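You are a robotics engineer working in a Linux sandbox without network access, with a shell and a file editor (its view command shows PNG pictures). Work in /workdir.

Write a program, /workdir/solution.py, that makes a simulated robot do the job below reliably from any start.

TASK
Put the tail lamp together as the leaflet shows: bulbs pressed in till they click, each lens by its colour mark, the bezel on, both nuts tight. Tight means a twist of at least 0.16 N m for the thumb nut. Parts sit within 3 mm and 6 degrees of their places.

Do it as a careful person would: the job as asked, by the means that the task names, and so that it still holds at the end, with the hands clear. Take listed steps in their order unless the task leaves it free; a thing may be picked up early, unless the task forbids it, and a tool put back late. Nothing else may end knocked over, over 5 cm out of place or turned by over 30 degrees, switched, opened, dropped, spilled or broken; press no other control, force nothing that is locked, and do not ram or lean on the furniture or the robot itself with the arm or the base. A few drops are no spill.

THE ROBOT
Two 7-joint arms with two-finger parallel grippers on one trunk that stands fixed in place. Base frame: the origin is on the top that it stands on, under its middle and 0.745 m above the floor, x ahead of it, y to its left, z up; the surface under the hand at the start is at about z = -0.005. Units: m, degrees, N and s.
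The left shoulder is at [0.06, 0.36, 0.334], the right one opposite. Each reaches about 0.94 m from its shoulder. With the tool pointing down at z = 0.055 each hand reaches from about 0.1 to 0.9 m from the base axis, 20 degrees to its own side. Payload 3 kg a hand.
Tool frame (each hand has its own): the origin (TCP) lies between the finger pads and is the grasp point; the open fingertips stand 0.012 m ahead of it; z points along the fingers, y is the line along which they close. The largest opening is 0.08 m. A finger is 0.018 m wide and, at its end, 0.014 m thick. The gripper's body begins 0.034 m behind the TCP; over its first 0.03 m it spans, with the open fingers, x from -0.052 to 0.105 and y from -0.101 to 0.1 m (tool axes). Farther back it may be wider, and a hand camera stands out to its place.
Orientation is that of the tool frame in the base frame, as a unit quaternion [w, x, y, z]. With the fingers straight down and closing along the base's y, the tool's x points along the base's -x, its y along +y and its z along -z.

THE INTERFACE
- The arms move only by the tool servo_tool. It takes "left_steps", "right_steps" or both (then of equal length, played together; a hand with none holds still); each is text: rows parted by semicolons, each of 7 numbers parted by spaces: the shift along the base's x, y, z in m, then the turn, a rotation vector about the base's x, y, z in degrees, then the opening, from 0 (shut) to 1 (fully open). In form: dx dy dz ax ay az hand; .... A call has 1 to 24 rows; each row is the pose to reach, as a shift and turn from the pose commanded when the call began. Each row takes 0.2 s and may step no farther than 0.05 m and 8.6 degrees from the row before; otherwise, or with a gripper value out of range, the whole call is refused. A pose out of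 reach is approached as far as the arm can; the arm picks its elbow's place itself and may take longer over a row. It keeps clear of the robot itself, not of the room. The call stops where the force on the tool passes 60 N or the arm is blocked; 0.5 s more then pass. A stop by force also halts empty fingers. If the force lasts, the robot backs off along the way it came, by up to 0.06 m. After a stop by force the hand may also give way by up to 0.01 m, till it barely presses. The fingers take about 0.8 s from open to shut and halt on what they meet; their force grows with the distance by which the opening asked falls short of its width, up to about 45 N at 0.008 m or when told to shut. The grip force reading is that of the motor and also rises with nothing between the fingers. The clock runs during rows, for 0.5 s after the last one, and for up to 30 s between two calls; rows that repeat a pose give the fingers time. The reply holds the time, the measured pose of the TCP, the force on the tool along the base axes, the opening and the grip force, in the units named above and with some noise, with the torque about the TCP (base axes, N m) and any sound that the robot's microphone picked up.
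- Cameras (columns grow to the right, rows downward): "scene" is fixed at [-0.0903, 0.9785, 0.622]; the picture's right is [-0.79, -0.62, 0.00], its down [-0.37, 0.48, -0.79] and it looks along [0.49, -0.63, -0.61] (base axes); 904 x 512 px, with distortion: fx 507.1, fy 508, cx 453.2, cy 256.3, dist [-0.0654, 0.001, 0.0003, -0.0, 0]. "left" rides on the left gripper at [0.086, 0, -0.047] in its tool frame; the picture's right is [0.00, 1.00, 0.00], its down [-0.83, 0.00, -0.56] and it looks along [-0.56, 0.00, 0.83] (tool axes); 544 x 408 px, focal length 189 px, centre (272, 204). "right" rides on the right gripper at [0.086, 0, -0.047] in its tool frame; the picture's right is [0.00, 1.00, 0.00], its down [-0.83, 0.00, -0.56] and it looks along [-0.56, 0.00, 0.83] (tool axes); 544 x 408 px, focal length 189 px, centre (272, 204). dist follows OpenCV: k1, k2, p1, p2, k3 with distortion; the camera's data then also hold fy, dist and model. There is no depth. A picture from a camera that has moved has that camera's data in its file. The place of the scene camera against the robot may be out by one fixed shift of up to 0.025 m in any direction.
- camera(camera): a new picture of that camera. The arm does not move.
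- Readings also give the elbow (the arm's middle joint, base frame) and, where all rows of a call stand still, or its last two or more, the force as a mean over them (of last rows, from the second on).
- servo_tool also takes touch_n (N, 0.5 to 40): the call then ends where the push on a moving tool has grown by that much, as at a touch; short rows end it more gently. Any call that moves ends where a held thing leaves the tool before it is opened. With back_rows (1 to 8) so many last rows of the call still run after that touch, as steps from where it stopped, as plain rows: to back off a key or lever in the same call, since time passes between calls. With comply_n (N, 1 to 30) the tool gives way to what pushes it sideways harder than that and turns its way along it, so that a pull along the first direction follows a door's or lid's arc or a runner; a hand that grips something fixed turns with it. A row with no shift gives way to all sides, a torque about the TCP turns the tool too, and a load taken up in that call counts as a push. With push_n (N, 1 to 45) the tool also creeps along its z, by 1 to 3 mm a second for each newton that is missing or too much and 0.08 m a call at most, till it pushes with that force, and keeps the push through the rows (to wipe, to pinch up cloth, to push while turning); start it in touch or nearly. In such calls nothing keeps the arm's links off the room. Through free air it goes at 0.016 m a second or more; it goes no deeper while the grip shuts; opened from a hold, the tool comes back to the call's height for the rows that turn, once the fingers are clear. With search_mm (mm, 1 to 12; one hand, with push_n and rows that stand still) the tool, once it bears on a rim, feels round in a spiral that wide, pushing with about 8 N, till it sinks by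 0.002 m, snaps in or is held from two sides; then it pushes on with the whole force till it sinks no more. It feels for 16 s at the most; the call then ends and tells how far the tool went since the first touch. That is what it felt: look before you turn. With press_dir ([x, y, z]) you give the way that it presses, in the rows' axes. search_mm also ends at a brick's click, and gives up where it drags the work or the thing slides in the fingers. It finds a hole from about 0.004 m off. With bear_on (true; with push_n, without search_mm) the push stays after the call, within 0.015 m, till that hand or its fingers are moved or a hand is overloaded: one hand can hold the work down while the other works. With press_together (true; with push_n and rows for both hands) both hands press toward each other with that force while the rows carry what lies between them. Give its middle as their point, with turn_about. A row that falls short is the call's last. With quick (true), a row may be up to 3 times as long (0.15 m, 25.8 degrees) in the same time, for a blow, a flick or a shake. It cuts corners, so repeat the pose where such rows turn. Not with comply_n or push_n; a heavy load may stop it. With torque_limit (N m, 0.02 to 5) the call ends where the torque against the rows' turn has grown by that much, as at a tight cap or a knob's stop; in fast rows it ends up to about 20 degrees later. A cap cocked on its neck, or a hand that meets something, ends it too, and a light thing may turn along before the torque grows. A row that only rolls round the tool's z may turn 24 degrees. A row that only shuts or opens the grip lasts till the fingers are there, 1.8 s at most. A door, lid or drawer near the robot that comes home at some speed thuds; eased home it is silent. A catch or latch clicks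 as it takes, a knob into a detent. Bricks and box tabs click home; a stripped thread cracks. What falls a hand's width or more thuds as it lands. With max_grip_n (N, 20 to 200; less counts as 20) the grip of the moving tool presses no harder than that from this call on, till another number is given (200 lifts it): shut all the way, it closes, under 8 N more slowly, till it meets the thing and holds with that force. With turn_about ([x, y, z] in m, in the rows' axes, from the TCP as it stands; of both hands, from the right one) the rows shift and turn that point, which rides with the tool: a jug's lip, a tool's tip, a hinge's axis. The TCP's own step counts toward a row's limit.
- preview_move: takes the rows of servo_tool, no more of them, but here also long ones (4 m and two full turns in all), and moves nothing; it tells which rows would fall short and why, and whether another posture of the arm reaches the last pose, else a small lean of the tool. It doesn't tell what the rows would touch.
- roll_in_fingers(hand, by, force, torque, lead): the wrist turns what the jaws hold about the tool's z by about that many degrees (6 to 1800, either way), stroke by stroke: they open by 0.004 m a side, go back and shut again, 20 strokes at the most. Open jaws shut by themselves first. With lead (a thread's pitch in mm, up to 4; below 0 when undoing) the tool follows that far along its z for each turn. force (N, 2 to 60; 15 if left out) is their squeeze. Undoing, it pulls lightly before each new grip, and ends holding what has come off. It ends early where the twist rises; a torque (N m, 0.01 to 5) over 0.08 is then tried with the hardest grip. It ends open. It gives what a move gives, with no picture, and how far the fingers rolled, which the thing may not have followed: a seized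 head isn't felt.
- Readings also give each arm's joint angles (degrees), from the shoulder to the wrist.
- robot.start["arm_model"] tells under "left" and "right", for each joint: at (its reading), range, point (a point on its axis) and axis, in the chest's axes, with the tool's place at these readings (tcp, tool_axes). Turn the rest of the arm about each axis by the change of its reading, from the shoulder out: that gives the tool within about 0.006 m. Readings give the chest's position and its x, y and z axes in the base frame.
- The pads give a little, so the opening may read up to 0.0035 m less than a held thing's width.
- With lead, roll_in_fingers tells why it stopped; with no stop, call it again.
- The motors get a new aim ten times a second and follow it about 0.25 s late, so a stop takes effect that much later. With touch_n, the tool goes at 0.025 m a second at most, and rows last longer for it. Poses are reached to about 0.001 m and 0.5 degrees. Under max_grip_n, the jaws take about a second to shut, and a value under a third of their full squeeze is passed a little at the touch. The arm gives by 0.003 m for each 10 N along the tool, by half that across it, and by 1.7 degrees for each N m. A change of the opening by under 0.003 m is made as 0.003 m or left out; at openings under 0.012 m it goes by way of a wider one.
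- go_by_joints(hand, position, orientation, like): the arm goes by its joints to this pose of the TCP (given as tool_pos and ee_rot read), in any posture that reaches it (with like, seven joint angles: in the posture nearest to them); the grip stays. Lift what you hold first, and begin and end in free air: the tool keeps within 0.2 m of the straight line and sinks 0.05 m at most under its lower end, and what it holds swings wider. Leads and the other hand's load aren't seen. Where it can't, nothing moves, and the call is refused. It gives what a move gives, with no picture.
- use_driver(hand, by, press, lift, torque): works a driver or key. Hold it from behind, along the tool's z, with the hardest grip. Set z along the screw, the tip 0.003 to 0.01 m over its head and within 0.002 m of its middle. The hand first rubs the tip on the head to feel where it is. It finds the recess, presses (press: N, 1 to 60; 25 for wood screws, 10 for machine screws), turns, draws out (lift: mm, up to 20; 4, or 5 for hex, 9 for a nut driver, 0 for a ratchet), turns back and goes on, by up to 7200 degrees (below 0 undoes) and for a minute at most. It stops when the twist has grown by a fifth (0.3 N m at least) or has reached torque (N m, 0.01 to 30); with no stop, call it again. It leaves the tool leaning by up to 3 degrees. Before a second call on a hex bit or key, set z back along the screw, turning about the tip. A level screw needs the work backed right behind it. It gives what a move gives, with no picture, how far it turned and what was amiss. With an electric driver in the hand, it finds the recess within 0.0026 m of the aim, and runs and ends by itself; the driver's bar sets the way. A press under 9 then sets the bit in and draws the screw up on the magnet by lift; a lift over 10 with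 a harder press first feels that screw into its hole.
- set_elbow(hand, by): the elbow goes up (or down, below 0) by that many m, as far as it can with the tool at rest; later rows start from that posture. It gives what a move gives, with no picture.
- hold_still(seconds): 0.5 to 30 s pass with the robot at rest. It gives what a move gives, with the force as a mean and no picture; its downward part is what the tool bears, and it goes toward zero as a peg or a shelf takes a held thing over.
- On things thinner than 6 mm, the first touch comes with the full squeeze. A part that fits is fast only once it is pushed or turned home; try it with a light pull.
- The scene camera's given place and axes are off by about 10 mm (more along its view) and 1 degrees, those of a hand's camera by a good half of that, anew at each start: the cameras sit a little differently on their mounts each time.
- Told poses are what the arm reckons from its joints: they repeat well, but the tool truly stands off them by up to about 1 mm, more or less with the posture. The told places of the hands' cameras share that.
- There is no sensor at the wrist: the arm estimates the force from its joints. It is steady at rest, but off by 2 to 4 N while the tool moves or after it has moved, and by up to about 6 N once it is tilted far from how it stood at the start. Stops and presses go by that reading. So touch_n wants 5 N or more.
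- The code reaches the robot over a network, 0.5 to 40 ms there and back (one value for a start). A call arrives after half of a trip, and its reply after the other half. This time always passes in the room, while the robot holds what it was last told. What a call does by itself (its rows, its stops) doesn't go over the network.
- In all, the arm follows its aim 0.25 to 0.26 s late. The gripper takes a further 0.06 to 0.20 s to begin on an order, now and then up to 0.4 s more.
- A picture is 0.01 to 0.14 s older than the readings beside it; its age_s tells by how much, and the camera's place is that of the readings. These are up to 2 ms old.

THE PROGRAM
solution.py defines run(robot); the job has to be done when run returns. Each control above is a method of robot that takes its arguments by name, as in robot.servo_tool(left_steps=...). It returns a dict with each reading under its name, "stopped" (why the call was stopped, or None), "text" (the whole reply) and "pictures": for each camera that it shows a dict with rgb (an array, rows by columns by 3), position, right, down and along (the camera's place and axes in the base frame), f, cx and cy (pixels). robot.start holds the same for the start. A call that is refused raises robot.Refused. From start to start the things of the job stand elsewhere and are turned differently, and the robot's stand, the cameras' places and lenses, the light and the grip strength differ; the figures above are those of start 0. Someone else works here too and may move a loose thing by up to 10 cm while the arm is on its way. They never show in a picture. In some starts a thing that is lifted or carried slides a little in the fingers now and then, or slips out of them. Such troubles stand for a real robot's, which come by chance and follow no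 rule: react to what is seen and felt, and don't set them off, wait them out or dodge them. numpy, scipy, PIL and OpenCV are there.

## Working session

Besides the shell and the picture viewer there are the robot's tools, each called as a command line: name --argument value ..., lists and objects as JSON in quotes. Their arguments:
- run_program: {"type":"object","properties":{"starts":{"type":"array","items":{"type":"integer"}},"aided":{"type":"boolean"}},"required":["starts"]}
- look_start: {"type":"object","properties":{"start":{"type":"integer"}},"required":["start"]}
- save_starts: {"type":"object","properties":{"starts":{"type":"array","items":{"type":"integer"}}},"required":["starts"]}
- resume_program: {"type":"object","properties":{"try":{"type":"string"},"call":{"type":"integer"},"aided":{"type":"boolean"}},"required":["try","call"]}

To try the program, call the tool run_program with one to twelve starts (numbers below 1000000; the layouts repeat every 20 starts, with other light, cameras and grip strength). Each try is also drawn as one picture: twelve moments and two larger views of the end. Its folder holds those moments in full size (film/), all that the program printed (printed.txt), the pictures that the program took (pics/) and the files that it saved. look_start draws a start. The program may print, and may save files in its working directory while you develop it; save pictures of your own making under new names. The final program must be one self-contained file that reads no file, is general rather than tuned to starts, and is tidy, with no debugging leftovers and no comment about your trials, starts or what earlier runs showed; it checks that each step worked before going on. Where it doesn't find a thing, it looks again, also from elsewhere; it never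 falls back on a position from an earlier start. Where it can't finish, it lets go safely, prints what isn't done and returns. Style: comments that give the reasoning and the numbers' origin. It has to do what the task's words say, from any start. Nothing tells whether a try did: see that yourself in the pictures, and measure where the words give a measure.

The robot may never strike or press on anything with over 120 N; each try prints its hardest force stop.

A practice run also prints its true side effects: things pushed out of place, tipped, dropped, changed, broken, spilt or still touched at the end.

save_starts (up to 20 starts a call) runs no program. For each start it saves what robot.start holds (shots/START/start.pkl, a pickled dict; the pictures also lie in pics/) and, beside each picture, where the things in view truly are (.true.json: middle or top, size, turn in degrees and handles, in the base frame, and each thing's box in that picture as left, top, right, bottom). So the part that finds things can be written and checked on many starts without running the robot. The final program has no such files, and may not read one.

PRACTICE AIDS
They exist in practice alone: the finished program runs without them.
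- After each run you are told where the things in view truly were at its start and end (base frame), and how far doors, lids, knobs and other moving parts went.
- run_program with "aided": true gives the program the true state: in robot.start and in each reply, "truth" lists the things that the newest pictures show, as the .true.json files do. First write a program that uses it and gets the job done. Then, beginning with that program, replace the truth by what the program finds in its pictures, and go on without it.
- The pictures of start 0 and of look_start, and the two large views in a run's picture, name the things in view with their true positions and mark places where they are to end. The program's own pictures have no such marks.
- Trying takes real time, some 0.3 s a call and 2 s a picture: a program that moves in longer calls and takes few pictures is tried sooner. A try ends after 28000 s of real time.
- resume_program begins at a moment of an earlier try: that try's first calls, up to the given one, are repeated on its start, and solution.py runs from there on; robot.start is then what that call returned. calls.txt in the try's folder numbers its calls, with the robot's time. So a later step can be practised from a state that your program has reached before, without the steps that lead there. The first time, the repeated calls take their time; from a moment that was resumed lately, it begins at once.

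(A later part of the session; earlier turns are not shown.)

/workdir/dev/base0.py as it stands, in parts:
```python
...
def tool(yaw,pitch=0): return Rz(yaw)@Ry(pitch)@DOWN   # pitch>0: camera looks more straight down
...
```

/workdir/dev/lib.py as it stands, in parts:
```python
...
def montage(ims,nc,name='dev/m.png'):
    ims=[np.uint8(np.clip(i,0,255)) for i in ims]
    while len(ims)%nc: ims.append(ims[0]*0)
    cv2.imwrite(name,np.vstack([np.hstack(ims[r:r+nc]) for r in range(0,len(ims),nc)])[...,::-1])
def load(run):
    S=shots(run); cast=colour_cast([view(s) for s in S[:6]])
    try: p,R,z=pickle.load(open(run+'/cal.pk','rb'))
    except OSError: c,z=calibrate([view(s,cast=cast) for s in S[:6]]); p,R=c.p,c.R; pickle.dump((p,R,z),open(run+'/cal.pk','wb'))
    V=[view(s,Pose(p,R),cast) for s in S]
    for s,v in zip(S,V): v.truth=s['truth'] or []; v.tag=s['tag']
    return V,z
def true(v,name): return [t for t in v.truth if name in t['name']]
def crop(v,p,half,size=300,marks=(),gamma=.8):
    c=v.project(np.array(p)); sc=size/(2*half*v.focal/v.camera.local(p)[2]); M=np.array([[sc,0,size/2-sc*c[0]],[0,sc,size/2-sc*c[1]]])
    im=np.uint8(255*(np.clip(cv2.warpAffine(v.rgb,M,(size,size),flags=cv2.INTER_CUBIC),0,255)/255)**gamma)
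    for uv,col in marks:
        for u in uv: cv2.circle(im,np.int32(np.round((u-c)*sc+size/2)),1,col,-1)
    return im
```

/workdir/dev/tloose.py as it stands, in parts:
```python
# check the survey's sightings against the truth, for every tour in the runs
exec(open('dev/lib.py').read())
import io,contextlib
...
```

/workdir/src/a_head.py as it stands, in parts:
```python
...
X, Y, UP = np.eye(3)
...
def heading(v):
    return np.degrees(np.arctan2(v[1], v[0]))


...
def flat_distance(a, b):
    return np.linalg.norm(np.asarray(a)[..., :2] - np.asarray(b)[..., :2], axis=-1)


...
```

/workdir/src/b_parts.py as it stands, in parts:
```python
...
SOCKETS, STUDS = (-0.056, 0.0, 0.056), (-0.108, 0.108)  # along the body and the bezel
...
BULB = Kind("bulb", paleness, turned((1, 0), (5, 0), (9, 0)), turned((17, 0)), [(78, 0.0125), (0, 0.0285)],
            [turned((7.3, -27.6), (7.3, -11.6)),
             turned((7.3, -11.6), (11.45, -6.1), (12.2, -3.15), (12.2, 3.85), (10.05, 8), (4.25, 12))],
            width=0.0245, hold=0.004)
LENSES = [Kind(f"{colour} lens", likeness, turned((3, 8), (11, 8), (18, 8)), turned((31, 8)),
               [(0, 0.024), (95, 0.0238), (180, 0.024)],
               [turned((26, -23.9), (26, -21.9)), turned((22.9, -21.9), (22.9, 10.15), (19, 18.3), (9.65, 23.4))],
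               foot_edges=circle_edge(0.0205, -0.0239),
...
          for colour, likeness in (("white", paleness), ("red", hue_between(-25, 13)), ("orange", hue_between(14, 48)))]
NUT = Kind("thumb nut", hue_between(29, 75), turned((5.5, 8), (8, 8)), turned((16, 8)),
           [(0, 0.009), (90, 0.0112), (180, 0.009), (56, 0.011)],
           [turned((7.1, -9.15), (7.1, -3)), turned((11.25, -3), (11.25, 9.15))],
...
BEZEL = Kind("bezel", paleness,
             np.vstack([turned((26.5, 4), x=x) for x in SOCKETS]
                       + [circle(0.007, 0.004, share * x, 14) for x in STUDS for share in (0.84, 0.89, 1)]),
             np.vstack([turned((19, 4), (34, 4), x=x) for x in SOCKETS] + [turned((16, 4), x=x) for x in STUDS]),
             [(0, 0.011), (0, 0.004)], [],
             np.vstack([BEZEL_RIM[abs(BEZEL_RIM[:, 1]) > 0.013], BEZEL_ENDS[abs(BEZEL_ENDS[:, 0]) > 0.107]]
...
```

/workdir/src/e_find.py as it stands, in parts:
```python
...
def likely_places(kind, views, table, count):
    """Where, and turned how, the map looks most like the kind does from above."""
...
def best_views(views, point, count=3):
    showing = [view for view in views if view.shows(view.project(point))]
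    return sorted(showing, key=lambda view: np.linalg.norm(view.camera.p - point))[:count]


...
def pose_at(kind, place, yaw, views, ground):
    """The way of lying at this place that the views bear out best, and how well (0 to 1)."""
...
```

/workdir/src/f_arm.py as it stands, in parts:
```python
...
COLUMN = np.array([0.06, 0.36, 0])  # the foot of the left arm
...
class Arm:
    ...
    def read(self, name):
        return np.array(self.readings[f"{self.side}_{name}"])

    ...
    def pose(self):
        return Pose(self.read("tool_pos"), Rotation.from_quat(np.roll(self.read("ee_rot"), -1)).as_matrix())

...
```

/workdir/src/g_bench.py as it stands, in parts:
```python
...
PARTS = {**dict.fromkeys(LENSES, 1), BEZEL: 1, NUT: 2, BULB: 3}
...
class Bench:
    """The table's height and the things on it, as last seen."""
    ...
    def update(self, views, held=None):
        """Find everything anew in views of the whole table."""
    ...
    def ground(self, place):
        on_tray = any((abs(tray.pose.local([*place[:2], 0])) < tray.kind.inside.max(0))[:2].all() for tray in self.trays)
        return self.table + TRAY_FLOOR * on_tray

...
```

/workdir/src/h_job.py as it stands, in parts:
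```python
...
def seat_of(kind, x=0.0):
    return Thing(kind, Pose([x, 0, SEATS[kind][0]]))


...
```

View /workdir/dev/m.png

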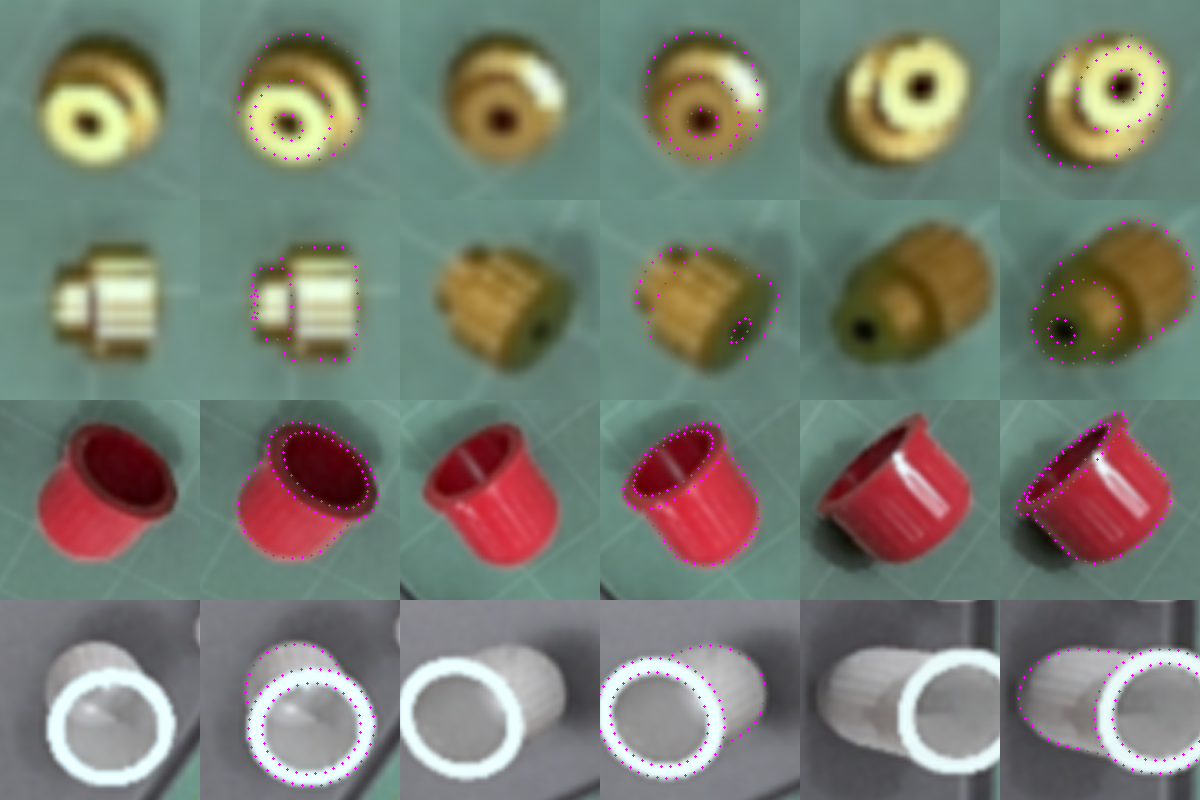

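```bash
cd /workdir && cat > dev/t.py <<'EOF'
exec(open('dev/lib.py').read())
import io,contextlib
ims=[]
for run,tags in (('046_start205',('#132','#538')),('040_start19',None)):
  V,z=load('runs/'+run); b=Bench(z)
  if not tags: b.mounted=[seat_of(k,x) for k in (BULB,) for x in SOCKETS]+[seat_of(*a) for a in zip(LENSES,SOCKETS)]+[seat_of(BEZEL)]
  kinds=PARTS if tags else [NUT]
  tags=tags or [v.tag for v in V if v.tool.p[2]>.2 and abs(heading(v.tool.p-COLUMN)-64)<6 and 380<int(v.tag[1:])<420]
  for tag in tags:
    i=[v.tag for v in V].index(tag); views=V[i:i+6]
    with contextlib.redirect_stdout(io.StringIO()): b.update(views)
    for kind in kinds:
      for t in {tuple(t['centre']):t for v in views for t in true(v,kind.name)}.values():
        p=np.array(t['centre'])
        if min(flat_distance(p,th.pose.p) for th in b.loose)>.012:
            pl=likely_places(kind,b.views,z,40); print(tag,t['name'],p,t['tilt'],[(k,round(float(s),2),round(flat_distance(q,p)*1e3),pose_at(kind,q,0,b.views,b.ground(p))[1]) for k,(q,_,s) in enumerate(pl) if flat_distance(q,p)<.04],pose_at(kind,p[:2],0,b.views,b.ground(p))[1],[round(float(s),2) for q,_,s in pl[:18]])
            ims+=[crop(v,p,.04,200) for v in (best_views(b.views,p)*3)[:3]]
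montage(ims,3)
EOF
python dev/t.py
```

```text
#132 orange lens [0.461 0.455 0.023] 0 [(0, 0.39, 16, np.float64(0.3141628372608252))] 0.7669869824018621 [0.39, 0.31, 0.29, 0.29, 0.29, 0.29, 0.29, 0.27, 0.26, 0.26, 0.26, 0.26, 0.25, 0.24, 0.23, 0.2, 0.2, 0.2]
#538 orange lens [0.461 0.455 0.023] 0 [(0, 0.38, 17, np.float64(0.33837030330321205))] 0.7761436962059424 [0.38, 0.29, 0.28, 0.28, 0.28, 0.26, 0.26, 0.25, 0.25, 0.24, 0.23, 0.23, 0.23, 0.22, 0.22, 0.21, 0.21, 0.21]
#392 thumb nut [ 0.329 -0.251  0.005] 0 [(1, 0.42, 3, np.float64(0.14787747743964869))] 0.20112357272777906 [0.56, 0.42, 0.3, 0.26, 0.25, 0.24, 0.22, 0.22, 0.21, 0.21, 0.21, 0.2, 0.19, 0.19, 0.19, 0.19, 0.19, 0.18]
```

View /workdir/dev/m.png

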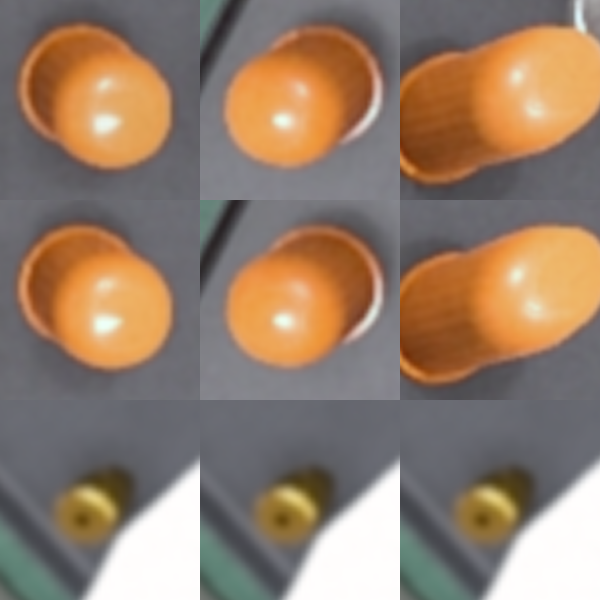

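```bash
cd /workdir && cat > dev/t.py <<'EOF'
exec(open('dev/lib.py').read())
res={}
for run in sorted(glob.glob('runs/044*')+glob.glob('runs/040*')+glob.glob('runs/030*')+['runs/046_start205']):
    V,z=load(run); high=[i for i,v in enumerate(V) if v.tool.p[2]>.2 and v.gap>.03]; tours=[i for i in high if abs(heading(V[i].tool.p-COLUMN)-64)<6 and i+5 in high and int(V[i].tag[1:])<260]
    for i in tours[:4]:
        views=V[i:i+6]
        for kind in LENSES:
            t=[t for v in views for t in true(v,kind.name)][0]
            if t['tilt']>5: continue
            for dz in (0,-5,-10,-15):
                pl=likely_places(replace(kind,inside=kind.inside+dz/1e3*UP),views,z,16); d=[flat_distance(q,t['centre'])*1e3 for q,_,_ in pl]
                res.setdefault((kind.name,dz),[]).append((min(d),np.argmin(d)))
for k,r in res.items(): r=np.array(r); print(k,len(r),np.percentile(r[:,0],[50,90,100]).round(1),r[:,1].max())
EOF
python dev/t.py
```

```text
('white lens', 0) 56 [2.8 5.4 6. ] 5.0
('white lens', -5) 56 [2.8 8.  8.1] 7.0
('white lens', -10) 56 [ 3.2  9.8 10.8] 6.0
('white lens', -15) 56 [ 7.4 11.7 17.7] 7.0
('red lens', 0) 56 [4.2 7.8 9.8] 2.0
('red lens', -5) 56 [ 4.2 13.5 17.1] 2.0
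('red lens', -10) 56 [11.4 14.9 16.3] 2.0
('red lens', -15) 56 [ 9.9 12.  13.2] 1.0
('orange lens', 0) 56 [ 2.   3.4 15.8] 0.0
('orange lens', -5) 56 [ 2.   3.8 13.9] 1.0
('orange lens', -10) 56 [ 2.  10.3 11.4] 1.0
('orange lens', -15) 56 [ 2.1  8.8 10.8] 1.0
```

```bash
cd /workdir && wc -l src/*.py && cat dev/build.sh && cat src/a_head.py src/b_parts.py
```

```text
  121 src/a_head.py
  150 src/b_parts.py
  160 src/c_view.py
   73 src/d_calib.py
   94 src/e_find.py
  221 src/f_arm.py
  183 src/g_bench.py
  468 src/h_job.py
 1470 total
#!/bin/bash
# dev build: sources + hooks
cd /workdir; cat src/*.py dev/hook.py $@ > solution.py; python dev/names.py solution.py
"""Assemble the tail lamp: bulbs, lenses, bezel, thumb nuts, in the leaflet's order.

Everything is located with the hand cameras, which are calibrated first. The left
hand fits the parts; the right one holds a part that lay on its side while the left
takes it anew from the top. Lengths are in m, angles in degrees, in the base frame.
"""
import contextlib
import copy
import itertools
from dataclasses import dataclass, field, replace

import cv2
import numpy as np
from scipy import ndimage
from scipy.optimize import least_squares
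from scipy.spatial import Delaunay, cKDTree
from scipy.spatial.transform import Rotation

X, Y, UP = np.eye(3)


class Setback(Exception):
    """A step did not work out; its caller may try again."""


# ---------------------------------------------------------------- geometry

def turn(axis, degrees):
    return Rotation.from_rotvec(np.multiply(axis, degrees), degrees=True).as_matrix()


def unit(v):
    return v / np.maximum(np.linalg.norm(v, axis=-1, keepdims=True), 1e-12)


def heading(v):
    return np.degrees(np.arctan2(v[1], v[0]))


def wrap(degrees):
    return (degrees + 180) % 360 - 180


def angle_between(a, b):
    return np.degrees(np.arccos(np.clip(unit(a) @ unit(b), -1, 1)))


def flat_distance(a, b):
    return np.linalg.norm(np.asarray(a)[..., :2] - np.asarray(b)[..., :2], axis=-1)


class Pose:
    """A frame: origin p and axes R (columns). Calling it maps local points out."""

    def __init__(self, p=(0, 0, 0), R=np.eye(3)):
        self.p, self.R = np.array(p, float), np.array(R, float)

    def __call__(self, points):
        return np.asarray(points) @ self.R.T + self.p

    def __mul__(self, other):
        return Pose(self(other.p), self.R @ other.R)

    def inverse(self):
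        return Pose(-self.p @ self.R, self.R.T)

    def local(self, points):
        return (np.asarray(points) - self.p) @ self.R

    def shifted(self, by):
        return Pose(self.p + by, self.R)

    def at_height(self, z):
        return Pose([*self.p[:2], z], self.R)

    def moved(self, twist):
        """Shifted by twist[:3] and turned about its origin by twist[3:] (degrees)."""
        return Pose(self.p + twist[:3], turn(twist[3:], 1) @ self.R)

    def turned(self, degrees):
        return Pose(self.p, turn(UP, degrees) @ self.R)

    def twist_to(self, other):
        return np.r_[other.p - self.p, Rotation.from_matrix(other.R @ self.R.T).as_rotvec(degrees=True)]

    @property
    def axis(self):
        return self.R[:, 2]


def pointing_down(p, yaw, pitch=0):
    """A tool pose whose camera faces along the heading yaw; pitch tips its view downward."""
    return Pose(p, turn(UP, yaw) @ turn(Y, 180 + pitch))


def circle(radius, z, x=0.0, count=48):
    a = np.arange(count) * 2 * np.pi / count
    return np.c_[x + radius * np.cos(a), radius * np.sin(a), np.full(count, z)]


def circle_edge(radius, z, x=0.0, count=32):
    """An edge is an array of rows: a point on it and its direction there."""
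    points = circle(radius, z, x, count)
    return np.c_[points, unit(np.roll(points, -1, 0) - np.roll(points, 1, 0))]


NO_EDGES = np.zeros((0, 6))


def line_edge(a, b, count):
    a, b = np.array(a, float), np.array(b, float)
    share = (np.arange(count)[:, None] + 1) / (count + 1)
    return np.c_[a + share * (b - a), np.tile(unit(b - a), (count, 1))]


def frame_edge(half_x, half_y, z):
    """The sides of a level rectangle, with a point at each corner and about every 5 mm."""
    corners = np.array([[1, 1, 1], [-1, 1, 1], [-1, -1, 1], [1, -1, 1]]) * [half_x, half_y, z]
    points = np.vstack([np.linspace(a, b, int(np.linalg.norm(b - a) / 0.005), endpoint=False)
                        for a, b in zip(corners, np.roll(corners, -1, 0))])
    return np.c_[points, unit(np.roll(points, -1, 0) - points)]

# ---------------------------------------------------------------- the hand's shape (tool frame)

# A finger's tip and its slanting shank, generously, with y counted from the pad's face.
FINGER = [np.array([[x, y, z] for x in (-0.011, 0.011) for y, z in outline]) for outline in (
    [(-0.0015, 0.014), (0.016, 0.014), (-0.0015, -0.009), (0.016, -0.009)],
    [(0.006, -0.005), (0.017, -0.004), (0.013, -0.036), (0.029, -0.026), (0.029, -0.036)])]
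PALM_EDGE = np.array([0.03, 0, -0.032])
WRIST = np.array([0, 0, -0.21])
HAND_RADIUS = 0.115  # of palm and camera round the tool's axis


def clearance(tool, opening, points):
    """The least distance of these points from the hand, taken as boxes: fingertips, shanks, palm, camera."""
    boxes = np.array([[-10, 10, 15, 12], [-11, 11, 27, -8], [-33, 33, 101, -34], [-52, 105, 30, -34]]) / 1000
    boxes[:2, 2] += opening / 2
    back, front, side, bottom = boxes.T[..., None]
    x, y, z = tool.local(points).T
    beyond = np.array([np.maximum(back - x, x - front), abs(y) - side, z - bottom])
    return np.min(np.linalg.norm(np.maximum(beyond, 0), axis=0) + np.minimum(beyond.max(0), 0))


# The edges that the camera sees of the open hand's dark pads, eight points on each.
PAD_EDGES = np.vstack([line_edge(*np.multiply(ends, [1, side, 1]) / 1000, 8) for side in (-1, 1) for ends in (
    [(9.44, 41, 8.93), (9.44, 48.84, 8.93)], [(9.44, 48.84, 5), (9.44, 48.84, -4)],
    [(8.4, 48.84, -5.03), (-8.4, 48.84, -5.03)], [(-9.44, 48.84, -5.03), (-9.44, 41, -5.03)],
    [(-9.44, 40.44, -4), (-9.44, 40.44, 1)])])


# ---------------------------------------------------------------- the things' shapes, measured in close-ups

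def turned(*profile, x=0.0):
    """A convex solid of revolution from pairs of radius and height in mm."""
    return np.vstack([circle(radius / 1000, z / 1000, x) for radius, z in profile])


def block(half_x, half_y, bottom, top):
    return np.vstack([frame_edge(half_x, half_y, z)[:, :3] for z in (bottom, top)])


def paleness(rgb):
    """In ratios, so that a white part stands out from the tray in the shade too."""
    return np.log(rgb.min(-1) + 15)


def blueness(rgb):
    return np.clip(4 * np.log((rgb[..., 2] + 10) / (rgb[..., 1] + 10)), -1, 1)


def paperiness(rgb):
    return np.clip(2.5 - 15 * np.ptp(rgb, axis=-1) / (rgb.max(-1) + 20), 0, 1) * np.clip(rgb.min(-1) / 60 - 1, 0, 1)


def hue_between(low, high):
    """Makes a measure of how strongly a colour has a hue in this range, where red is 0 and yellow 60."""
    def likeness(rgb):
        red, green, blue = np.moveaxis(rgb, -1, 0)
        hue = np.degrees(np.arctan2(np.sqrt(3) * (green - blue), 2 * red - green - blue))
        return np.clip(np.minimum(hue - low, high - hue) / 6 + 0.5, 0, 1) * np.ptp(rgb, axis=-1) / (rgb.max(-1) + 20)
    return likeness


@dataclass(eq=False)
class Kind:
    """A kind of thing. Its z axis is up when it is mounted."""
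    name: str
    likeness: object     # tells its colour from the ground's
    inside: np.ndarray   # seen from above: points that have that colour,
    outside: np.ndarray  # and points beside them that have not
    rests: list          # the ways it can lie: the tilt of its axis, its origin's height over the ground
    pieces: list         # convex solids, from its foot to its top
    edges: np.ndarray = field(default_factory=NO_EDGES.copy)       # further edges, seen from its top
    foot_edges: np.ndarray = field(default_factory=NO_EDGES.copy)  # and from its foot
    width: float = 0.0   # between the pads
    hold: float = 0.0    # the TCP's height over its origin: the fingertips stay off what it stands on
    waist: float = 0.0   # where along its axis to take it when it has toppled
    yaws: tuple = (0,)   # the turns in which to look for it

    @property
    def is_round(self):
        return len(self.yaws) == 1

    @property
    def outline(self):
        """What to fit on the table: a bulb's base mirrors the tray or is hidden, so it is left out."""
        return replace(self, pieces=self.pieces[1:]) if self is BULB else self

    @property
    def sole(self):
        return self.pieces[0] * [0.9, 0.9, 1]

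    @property
    def solids(self):
        """The room that it takes. Beads along its face stand for a shape that has no convex pieces."""
        return self.pieces or [turned((4, -8), (4, 0))[::6] + point for point in self.inside]


SOCKETS, STUDS = (-0.056, 0.0, 0.056), (-0.108, 0.108)  # along the body and the bezel
MARKS = np.array([[x, -0.0395, 0.0085] for x in SOCKETS])
TRAY_FLOOR = 0.004
BULB_BASE = 0.0148  # its diameter

BULB = Kind("bulb", paleness, turned((1, 0), (5, 0), (9, 0)), turned((17, 0)), [(78, 0.0125), (0, 0.0285)],
            [turned((7.3, -27.6), (7.3, -11.6)),
             turned((7.3, -11.6), (11.45, -6.1), (12.2, -3.15), (12.2, 3.85), (10.05, 8), (4.25, 12))],
            width=0.0245, hold=0.004)
LENSES = [Kind(f"{colour} lens", likeness, turned((3, 8), (11, 8), (18, 8)), turned((31, 8)),
               [(0, 0.024), (95, 0.0238), (180, 0.024)],
               [turned((26, -23.9), (26, -21.9)), turned((22.9, -21.9), (22.9, 10.15), (19, 18.3), (9.65, 23.4))],
               foot_edges=circle_edge(0.0205, -0.0239),
               width=0.046, hold=-0.001, waist=-0.005)  # the pads stay on the wall: they can catch on the edge under the dome
          for colour, likeness in (("white", paleness), ("red", hue_between(-25, 13)), ("orange", hue_between(14, 48)))]
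NUT = Kind("thumb nut", hue_between(29, 75), turned((5.5, 8), (8, 8)), turned((16, 8)),
           [(0, 0.009), (90, 0.0112), (180, 0.009), (56, 0.011)],
           [turned((7.1, -9.15), (7.1, -3)), turned((11.25, -3), (11.25, 9.15))],
           *(circle_edge(0.00295, z, count=10) for z in (0.00915, -0.00915)), width=0.0226, hold=0.0075, waist=0.003)

BEZEL_RIM = np.vstack([circle_edge(0.0295, 0.004, x) for x in SOCKETS])
BEZEL_ENDS = np.vstack([circle_edge(0.011, 0.004, x, 16) for x in STUDS])
BEZEL = Kind("bezel", paleness,
             np.vstack([turned((26.5, 4), x=x) for x in SOCKETS]
                       + [circle(0.007, 0.004, share * x, 14) for x in STUDS for share in (0.84, 0.89, 1)]),
             np.vstack([turned((19, 4), (34, 4), x=x) for x in SOCKETS] + [turned((16, 4), x=x) for x in STUDS]),
             [(0, 0.011), (0, 0.004)], [],
             np.vstack([BEZEL_RIM[abs(BEZEL_RIM[:, 1]) > 0.013], BEZEL_ENDS[abs(BEZEL_ENDS[:, 0]) > 0.107]]
                       + [circle_edge(0.0235, 0.004, x) for x in SOCKETS]
                       + [circle_edge(0.0035, 0.004, x, 12) for x in STUDS]
                       + [line_edge((x, y, 0.004), (0.8 * x, y, 0.004), 6) for x in STUDS for y in (-0.011, 0.011)]),
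             width=0.0575, hold=0.006, yaws=range(-90, 90, 3))
BODY = Kind("lamp body", blueness,  # its flange, which no part covers
            np.vstack([np.linspace([-0.122, y, 0.008], [0.122, y, 0.008]) for y in (-0.043, -0.038, 0.038, 0.043)]),
            frame_edge(0.137, 0.057, 0.008)[:, :3], [(0, 0)],
            [block(0.1278, 0.0478, 0.002, 0.008), block(0.121, 0.0305, 0.01, 0.0157)]
            + [turned((18.6, 23.5), x=x) for x in SOCKETS]
            + [turned((8.2, 19.3), x=x) for x in STUDS] + [turned((2.8, 19), (2.8, 37.4), x=x) for x in STUDS],
            np.vstack([circle_edge(radius, z, x, 20) for x in SOCKETS for radius, z in ((0.0077, 0.028), (0.0165, 0.0232))]
                      + [line_edge(mark + (x, -0.005, 0), mark + (x, 0.005, 0), 8) for mark in MARKS for x in (-0.0142, 0.0142)]),
            width=0.0625, hold=0.0215, yaws=range(-90, 90, 3))
# An A3 sheet that leans back along its x axis; the origin is the middle of its foot.
LEAFLET = Kind("leaflet", paperiness, np.linspace([0.008, -0.205, 0], [0.008, 0.205, 0], 60),
               np.vstack([np.linspace([-0.008, -0.21, 0], [-0.008, 0.21, 0], 60)]
                         + [np.linspace([0.005, side * 0.218, 0], [0.005, side * 0.24, 0], 10) for side in (-1, 1)]),
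               [(0, 0)], [np.vstack([np.linspace([0, y, 0.003], [0.14, y, 0.265], 25) for y in np.linspace(-0.21, 0.21, 29)])],
               yaws=range(-40, 40, 2))
# The trays' rims and the rings for the bulbs matter only because a finger could land on them.
TRAYS = [Kind("tray", lambda rgb: 1.0 - is_mat(rgb), frame_edge(x - 0.006, y - 0.006, 0.01)[:, :3],
              frame_edge(x + 0.006, y + 0.006, 0.01)[:, :3], [(0, 0)], [block(x, y, 0.004, 0.014)],
              frame_edge(x - 0.004, y - 0.004, 0.014), yaws=range(-90, 90, 3)) for x, y in ((0.145, 0.135), (0.14, 0.085))]
RING = Kind("ring", paleness, turned((9.8, 0)), turned((15, 0), (4, 0)), [(0, 0.01)],
            [turned((11.8, 0))], circle_edge(0.008, 0, count=12))
```

```bash
cd /workdir && cat src/c_view.py src/d_calib.py
```

```text
# ---------------------------------------------------------------- pictures

def sample(image, uv):
    """Interpolated pixel values at uv (any shape that ends in 2)."""
    flat = np.clip(uv.reshape(-1, 2), -1000, 2000).astype(np.float32)
    count = len(flat)
    flat = np.resize(flat, (count // 1024 + 1, 1024, 2))
    values = cv2.remap(image, flat, None, cv2.INTER_LINEAR, borderMode=cv2.BORDER_REPLICATE)
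    return values.reshape(-1, *image.shape[2:])[:count].reshape(uv.shape[:-1] + image.shape[2:])


def is_mat(rgb):
    red, green, blue = np.moveaxis(rgb, -1, 0)
    return (green > 1.12 * red + 2) & (green > 0.93 * blue)


class View:
    """A hand camera's picture with the camera's and the tool's pose."""

    def __init__(self, picture, tool, gap, correction, cast):
        self.rgb = cv2.GaussianBlur(np.float32(picture["rgb"] / cast), (0, 0), 0.7)
        self.told = Pose(picture["position"], np.c_[picture["right"], picture["down"], picture["along"]])
        self.focal = picture["f"]
        # The told centre counts from the picture's corner, indices from a pixel's middle.
        self.centre = np.array([picture["cx"], picture["cy"]]) - 0.5
        self.tool, self.gap = tool, gap
        self.correct(correction)

    def correct(self, correction):
        """Place the camera, and mask the picture's border and the hand itself."""
        self.camera = self.told * correction
        self.clear = np.zeros(self.rgb.shape[:2], np.uint8)
        self.clear[3:-3, 3:-3] = 1
        self.hide([self.tool((finger + Y * self.gap / 2) * [1, side, 1]) for side in (-1, 1) for finger in FINGER])
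        self.clear[int(self.project(self.tool(PALM_EDGE))[1]):] = 0

    def hide(self, convex_pieces):
        for points in convex_pieces:
            ahead = points[self.camera.local(points)[:, 2] > 0.01]
            if len(ahead):
                outline = cv2.convexHull(np.int32(self.project(ahead).round()))
                cv2.fillConvexPoly(self.clear, outline, 0)
                cv2.polylines(self.clear, [outline], True, 0, 3)

    def without(self, things):
        """The same view with these things masked."""
        view = copy.copy(self)
        view.clear = self.clear.copy()
        view.hide([thing.pose(solid) for thing in things for solid in thing.kind.solids])
        return view

    def project(self, points):
        local = self.camera.local(points)
        return local[..., :2] / np.maximum(local[..., 2:], 0.005) * self.focal + self.centre

    def shows(self, uv):
        return sample(self.clear, uv) > 0

    def sees_foot(self, pose):
        return pose.local(self.camera.p)[2] < 0

    def on_level(self, uv, z):
        """Where the rays through these pixels meet the height z."""
        rays = np.c_[(uv - self.centre) / self.focal, np.ones(len(uv))] @ self.camera.R.T
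        return self.camera.p + rays * ((z - self.camera.p[2]) / np.minimum(rays[:, 2:], -1e-3))

    def trace(self, pose, edge):
        """The rows of an edge that are in sight, with their pixels and their normals in the picture."""
        uv = self.project(pose(edge[:, :3]))
        along = unit(self.project(pose(edge[:, :3] + 1e-4 * edge[:, 3:])) - uv)
        seen = self.shows(uv)
        return edge[seen], uv[seen], along[seen, ::-1] * [1, -1]


def colour_steps(image, uv, normals, reach):
    """Along each pixel's normal, every half pixel: the contrast of a step in colour there, and its exact offset."""
    steps = np.arange(-reach - 1, reach + 1.1, 0.5)
    lines = uv[:, None] + steps[:, None] * normals[:, None]
    along = normals[:, None, ::-1] * [1, -1]
    colours = sample(image, np.stack([lines - along, lines, lines + along])).mean(0)
    change = colours[:, 2:] - colours[:, :-2]
    # A change of hue counts threefold: shadows hardly make one.
    grey = change.mean(2, keepdims=True)
    slope = np.linalg.norm(grey + 3 * (change - grey), axis=2) / (colours.mean((1, 2))[:, None] + 40)
    before, middle, after = slope[:, :-2], slope[:, 1:-1], slope[:, 2:]
    to_crest = 0.25 * (after - before) / np.maximum(2 * middle - before - after, 1e-9)
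    return middle * ((middle >= before) & (middle > after)), steps[2:-2] + np.clip(to_crest, -0.25, 0.25)


def clarity(contrast):
    """From 0 for the pictures' grain to 1 for a plain edge."""
    return np.clip(contrast / 0.08 - 0.25, 0, 1)


def find_edges(image, uv, normals, reach):
    """For each pixel: how far along its normal the nearest clear step in colour lies, and its clarity."""
    contrasts, offsets = colour_steps(image, uv, normals, reach)
    best = np.arange(len(uv)), np.argmax(contrasts * np.exp(-(offsets / reach) ** 2), 1)
    return offsets[best], clarity(contrasts[best])


def outlines(kind, pose, view):
    """The edges along which this view sees the shape's pieces end, less what the shape hides itself."""
    edges = [NO_EDGES]
    for piece in kind.pieces[::-1 if view.sees_foot(pose) else 1]:
        uv = np.float32(view.project(pose(piece)))
        hull = cv2.convexHull(uv, returnPoints=False).ravel()
        loop = np.r_[hull, hull[0]]
        sides = np.diff(uv[loop], axis=0)
        outward = unit(sides)[:, ::-1] * [1, -1]
        limits = (uv[hull] * outward).sum(1) + 1
        edges = [edge[(view.project(pose(edge[:, :3])) @ outward.T > limits).any(1)] for edge in edges]
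        run = np.r_[0, np.cumsum(np.linalg.norm(sides, axis=1))]
        stations = np.linspace(0, run[-1], int(np.clip(4 * np.sqrt(run[-1]), 12, 150)), endpoint=False)
        before, at, after = (np.transpose([np.interp((stations + ahead) % run[-1], run, c) for c in piece[loop].T])
                             for ahead in (-0.5, 0, 0.5))
        edges.append(np.c_[at, unit(after - before)])
    return np.vstack(edges)


def probe(kind, pose, views, play, measure, reach):
    """Measure across the shape's edges in all views. First comes how far each part of the play moves each edge."""
    found = []
    for view in views:
        on_face = kind.foot_edges if view.sees_foot(pose) else kind.edges
        edge, uv, normals = view.trace(pose, np.vstack([on_face, outlines(kind, pose, view)]))
        if len(edge) > 5:
            slopes = [100 * ((view.project(pose.moved(nudge)(edge[:, :3])) - uv) * normals).sum(1)
                      for nudge in np.diag(play) / 100]
            found.append((np.transpose(slopes), *measure(view.rgb, uv, normals, reach)))
    return [np.concatenate(column) for column in zip(*found)] or (np.zeros((1, 6)), np.zeros(1), np.zeros(1))


SCATTER = np.random.default_rng(0).normal(size=(400, 6)) * np.linspace(0, 1, 400)[:, None] ** 0.25


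def fit(kind, pose, views, play, reach=8):
    """Pull a shape onto the edges in the views; play says by how much each part of a twist may be off.

    Returns the pose and the share of the shape's edges that the pictures bear out.
    """
    first, step = pose, np.zeros(6)
    # A search over the whole play comes first, or the shape may lock on to a neighbouring edge.
    slopes, contrasts, _ = probe(kind, pose, views, play, colour_steps, reach)
    if not slopes.any():
        return pose, 0.0
    rewards = np.pad(ndimage.gaussian_filter1d(clarity(contrasts), 2, mode="constant"), ((0, 0), (1, 1)))
    for spread in (0.8, 0.3, 0.1):
        trials = step + spread * SCATTER
        cells = np.int32(np.clip(2 * (trials @ slopes.T + reach) + 1.5, 0, 4 * reach + 2))
        step = trials[np.argmax(rewards[np.arange(len(slopes)), cells].mean(1) - 0.002 * (trials ** 2).sum(1))]
    for reach in (2, 1.5, 1.5):
        pose = pose.moved(step * play)
        slopes, offsets, strengths = probe(kind, pose, views, play, find_edges, reach)
        used, step = first.twist_to(pose) / play, np.zeros(6)
        for tolerance in (2, 1, 1):
            weights = strengths / (1 + ((offsets - slopes @ step) / tolerance) ** 2) ** 2
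            step = np.linalg.solve(slopes.T * weights @ slopes + np.eye(6), slopes.T * weights @ offsets - used)
    return pose.moved(step * play), np.mean(strengths * np.exp(-(offsets - slopes @ step) ** 2))


# ---------------------------------------------------------------- calibration

GRID = 0.05  # the cutting mat's squares


def colour_cast(views):
    """The camera's tint, read off the palest things in sight: the leaflet, the fingers."""
    pixels = np.vstack([view.rgb[::3, ::3].reshape(-1, 3) for view in views])
    pixels = pixels[pixels.max(1) < 245]
    palest = pixels[pixels.min(1) >= np.percentile(pixels.min(1), 93)]
    return np.median(palest / palest.mean(1, keepdims=True), 0)


def grid_pixels(view):
    """Pixels on the middle of the mat's pale lines, and the heading of the line at each."""
    mat = cv2.erode(is_mat(cv2.blur(view.rgb, (5, 5))) & view.clear, np.ones((9, 9)))
    grey = np.log(view.rgb.mean(2) + 10)
    du, dv, duu, duv, dvv = (ndimage.gaussian_filter(grey, 1.5, order)
                             for order in ((0, 1), (1, 0), (0, 2), (1, 1), (2, 0)))
    bend = np.maximum(np.hypot((duu - dvv) / 2, duv) - (duu + dvv) / 2, 1e-9)
    angle = np.arctan2(2 * duv, duu - dvv) / 2
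    to_crest = (dv * np.cos(angle) - du * np.sin(angle)) / bend
    found = np.nonzero(mat & (bend > 0.003) & (abs(to_crest) < 0.5))
    along = np.c_[np.cos(angle[found]), np.sin(angle[found])]
    uv = np.transpose(found[::-1]) + along[:, ::-1] * [-1, 1] * to_crest[found][:, None]
    places = view.on_level(uv, 0)
    near = flat_distance(places, view.camera.p) < 0.35
    return uv[near], heading((view.on_level(uv + along, 0) - places)[near].T)


def calibrate(views):
    """From views with the hand open: how the camera truly sits on its mount, and the table's height.

    The finger pads fix its place against the tool; the mat's grid fixes its tilt and the height.
    """
    mounts = [view.tool.inverse() * view.told for view in views]
    mount = mounts[0].moved(np.mean([mounts[0].twist_to(other) for other in mounts], 0))
    # In the mean picture the fingers stay sharp while the room behind them fades.
    hand = copy.copy(views[0])
    hand.rgb, hand.camera, hand.clear = np.mean([view.rgb for view in views], 0), mount, np.ones_like(hand.clear)
    _, _, normals = hand.trace(Pose(), PAD_EDGES)
    shifts = np.mgrid[-16:17, -16:17, -20:21:2].reshape(3, -1).T / 1000
    uv = hand.project(PAD_EDGES[:, :3] - (shifts @ mount.R.T)[:, None])
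    grey = np.log(hand.rgb.mean(2) + 10)
    steps = sample(grey, uv + 1.5 * normals) - sample(grey, uv - 1.5 * normals)
    best = np.argmax(np.sqrt(abs(steps.reshape(len(uv), -1, 8).mean(2))).sum(1))
    pad_pixels = uv[best] + normals * find_edges(hand.rgb, uv[best], normals, 3)[0][:, None]

    lines = [grid_pixels(view) for view in views]
    grid_yaw = np.angle(sum(np.exp(4j * np.radians(headings)).sum() for _, headings in lines), deg=True) / 4
    families = {quarter: [uv[abs(wrap(2 * (headings - grid_yaw - quarter))) < 20] for uv, headings in lines]
                for quarter in (0, 90)}

    def misfit(values):  # in pixels
        correction, (table, yaw, roll) = Pose().moved(values[:6]), values[6:]
        hand.camera = Pose(R=turn(UP, roll)) * mount * correction  # the last joint's reading is a little off
        errors = [2 * ((hand.project(PAD_EDGES[:, :3]) - pad_pixels) * normals).sum(1)] * 20  # they count most
        for view in views:
            view.camera = view.told * correction
        for quarter, family in families.items():
            places = np.vstack([view.on_level(pixels, table) for view, pixels in zip(views, family)])
            phases = np.exp(2j * np.pi / GRID * places @ turn(UP, yaw + quarter) @ Y)
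            errors.append(np.angle(phases * phases.sum().conj()) * GRID / (2 * np.pi) * hand.focal / hand.told.p[2])
        return np.concatenate(errors)

    values = np.r_[shifts[best], 0, 0, 0, -0.005, grid_yaw, 0]
    for tolerance in (2, 0.3):
        values = least_squares(misfit, values, loss="cauchy", f_scale=tolerance, x_scale="jac", max_nfev=25).x
    if np.median(abs(misfit(values))) > 0.8:
        raise Setback("the camera could not be calibrated")
    return Pose().moved(values[:6]), values[6]
```

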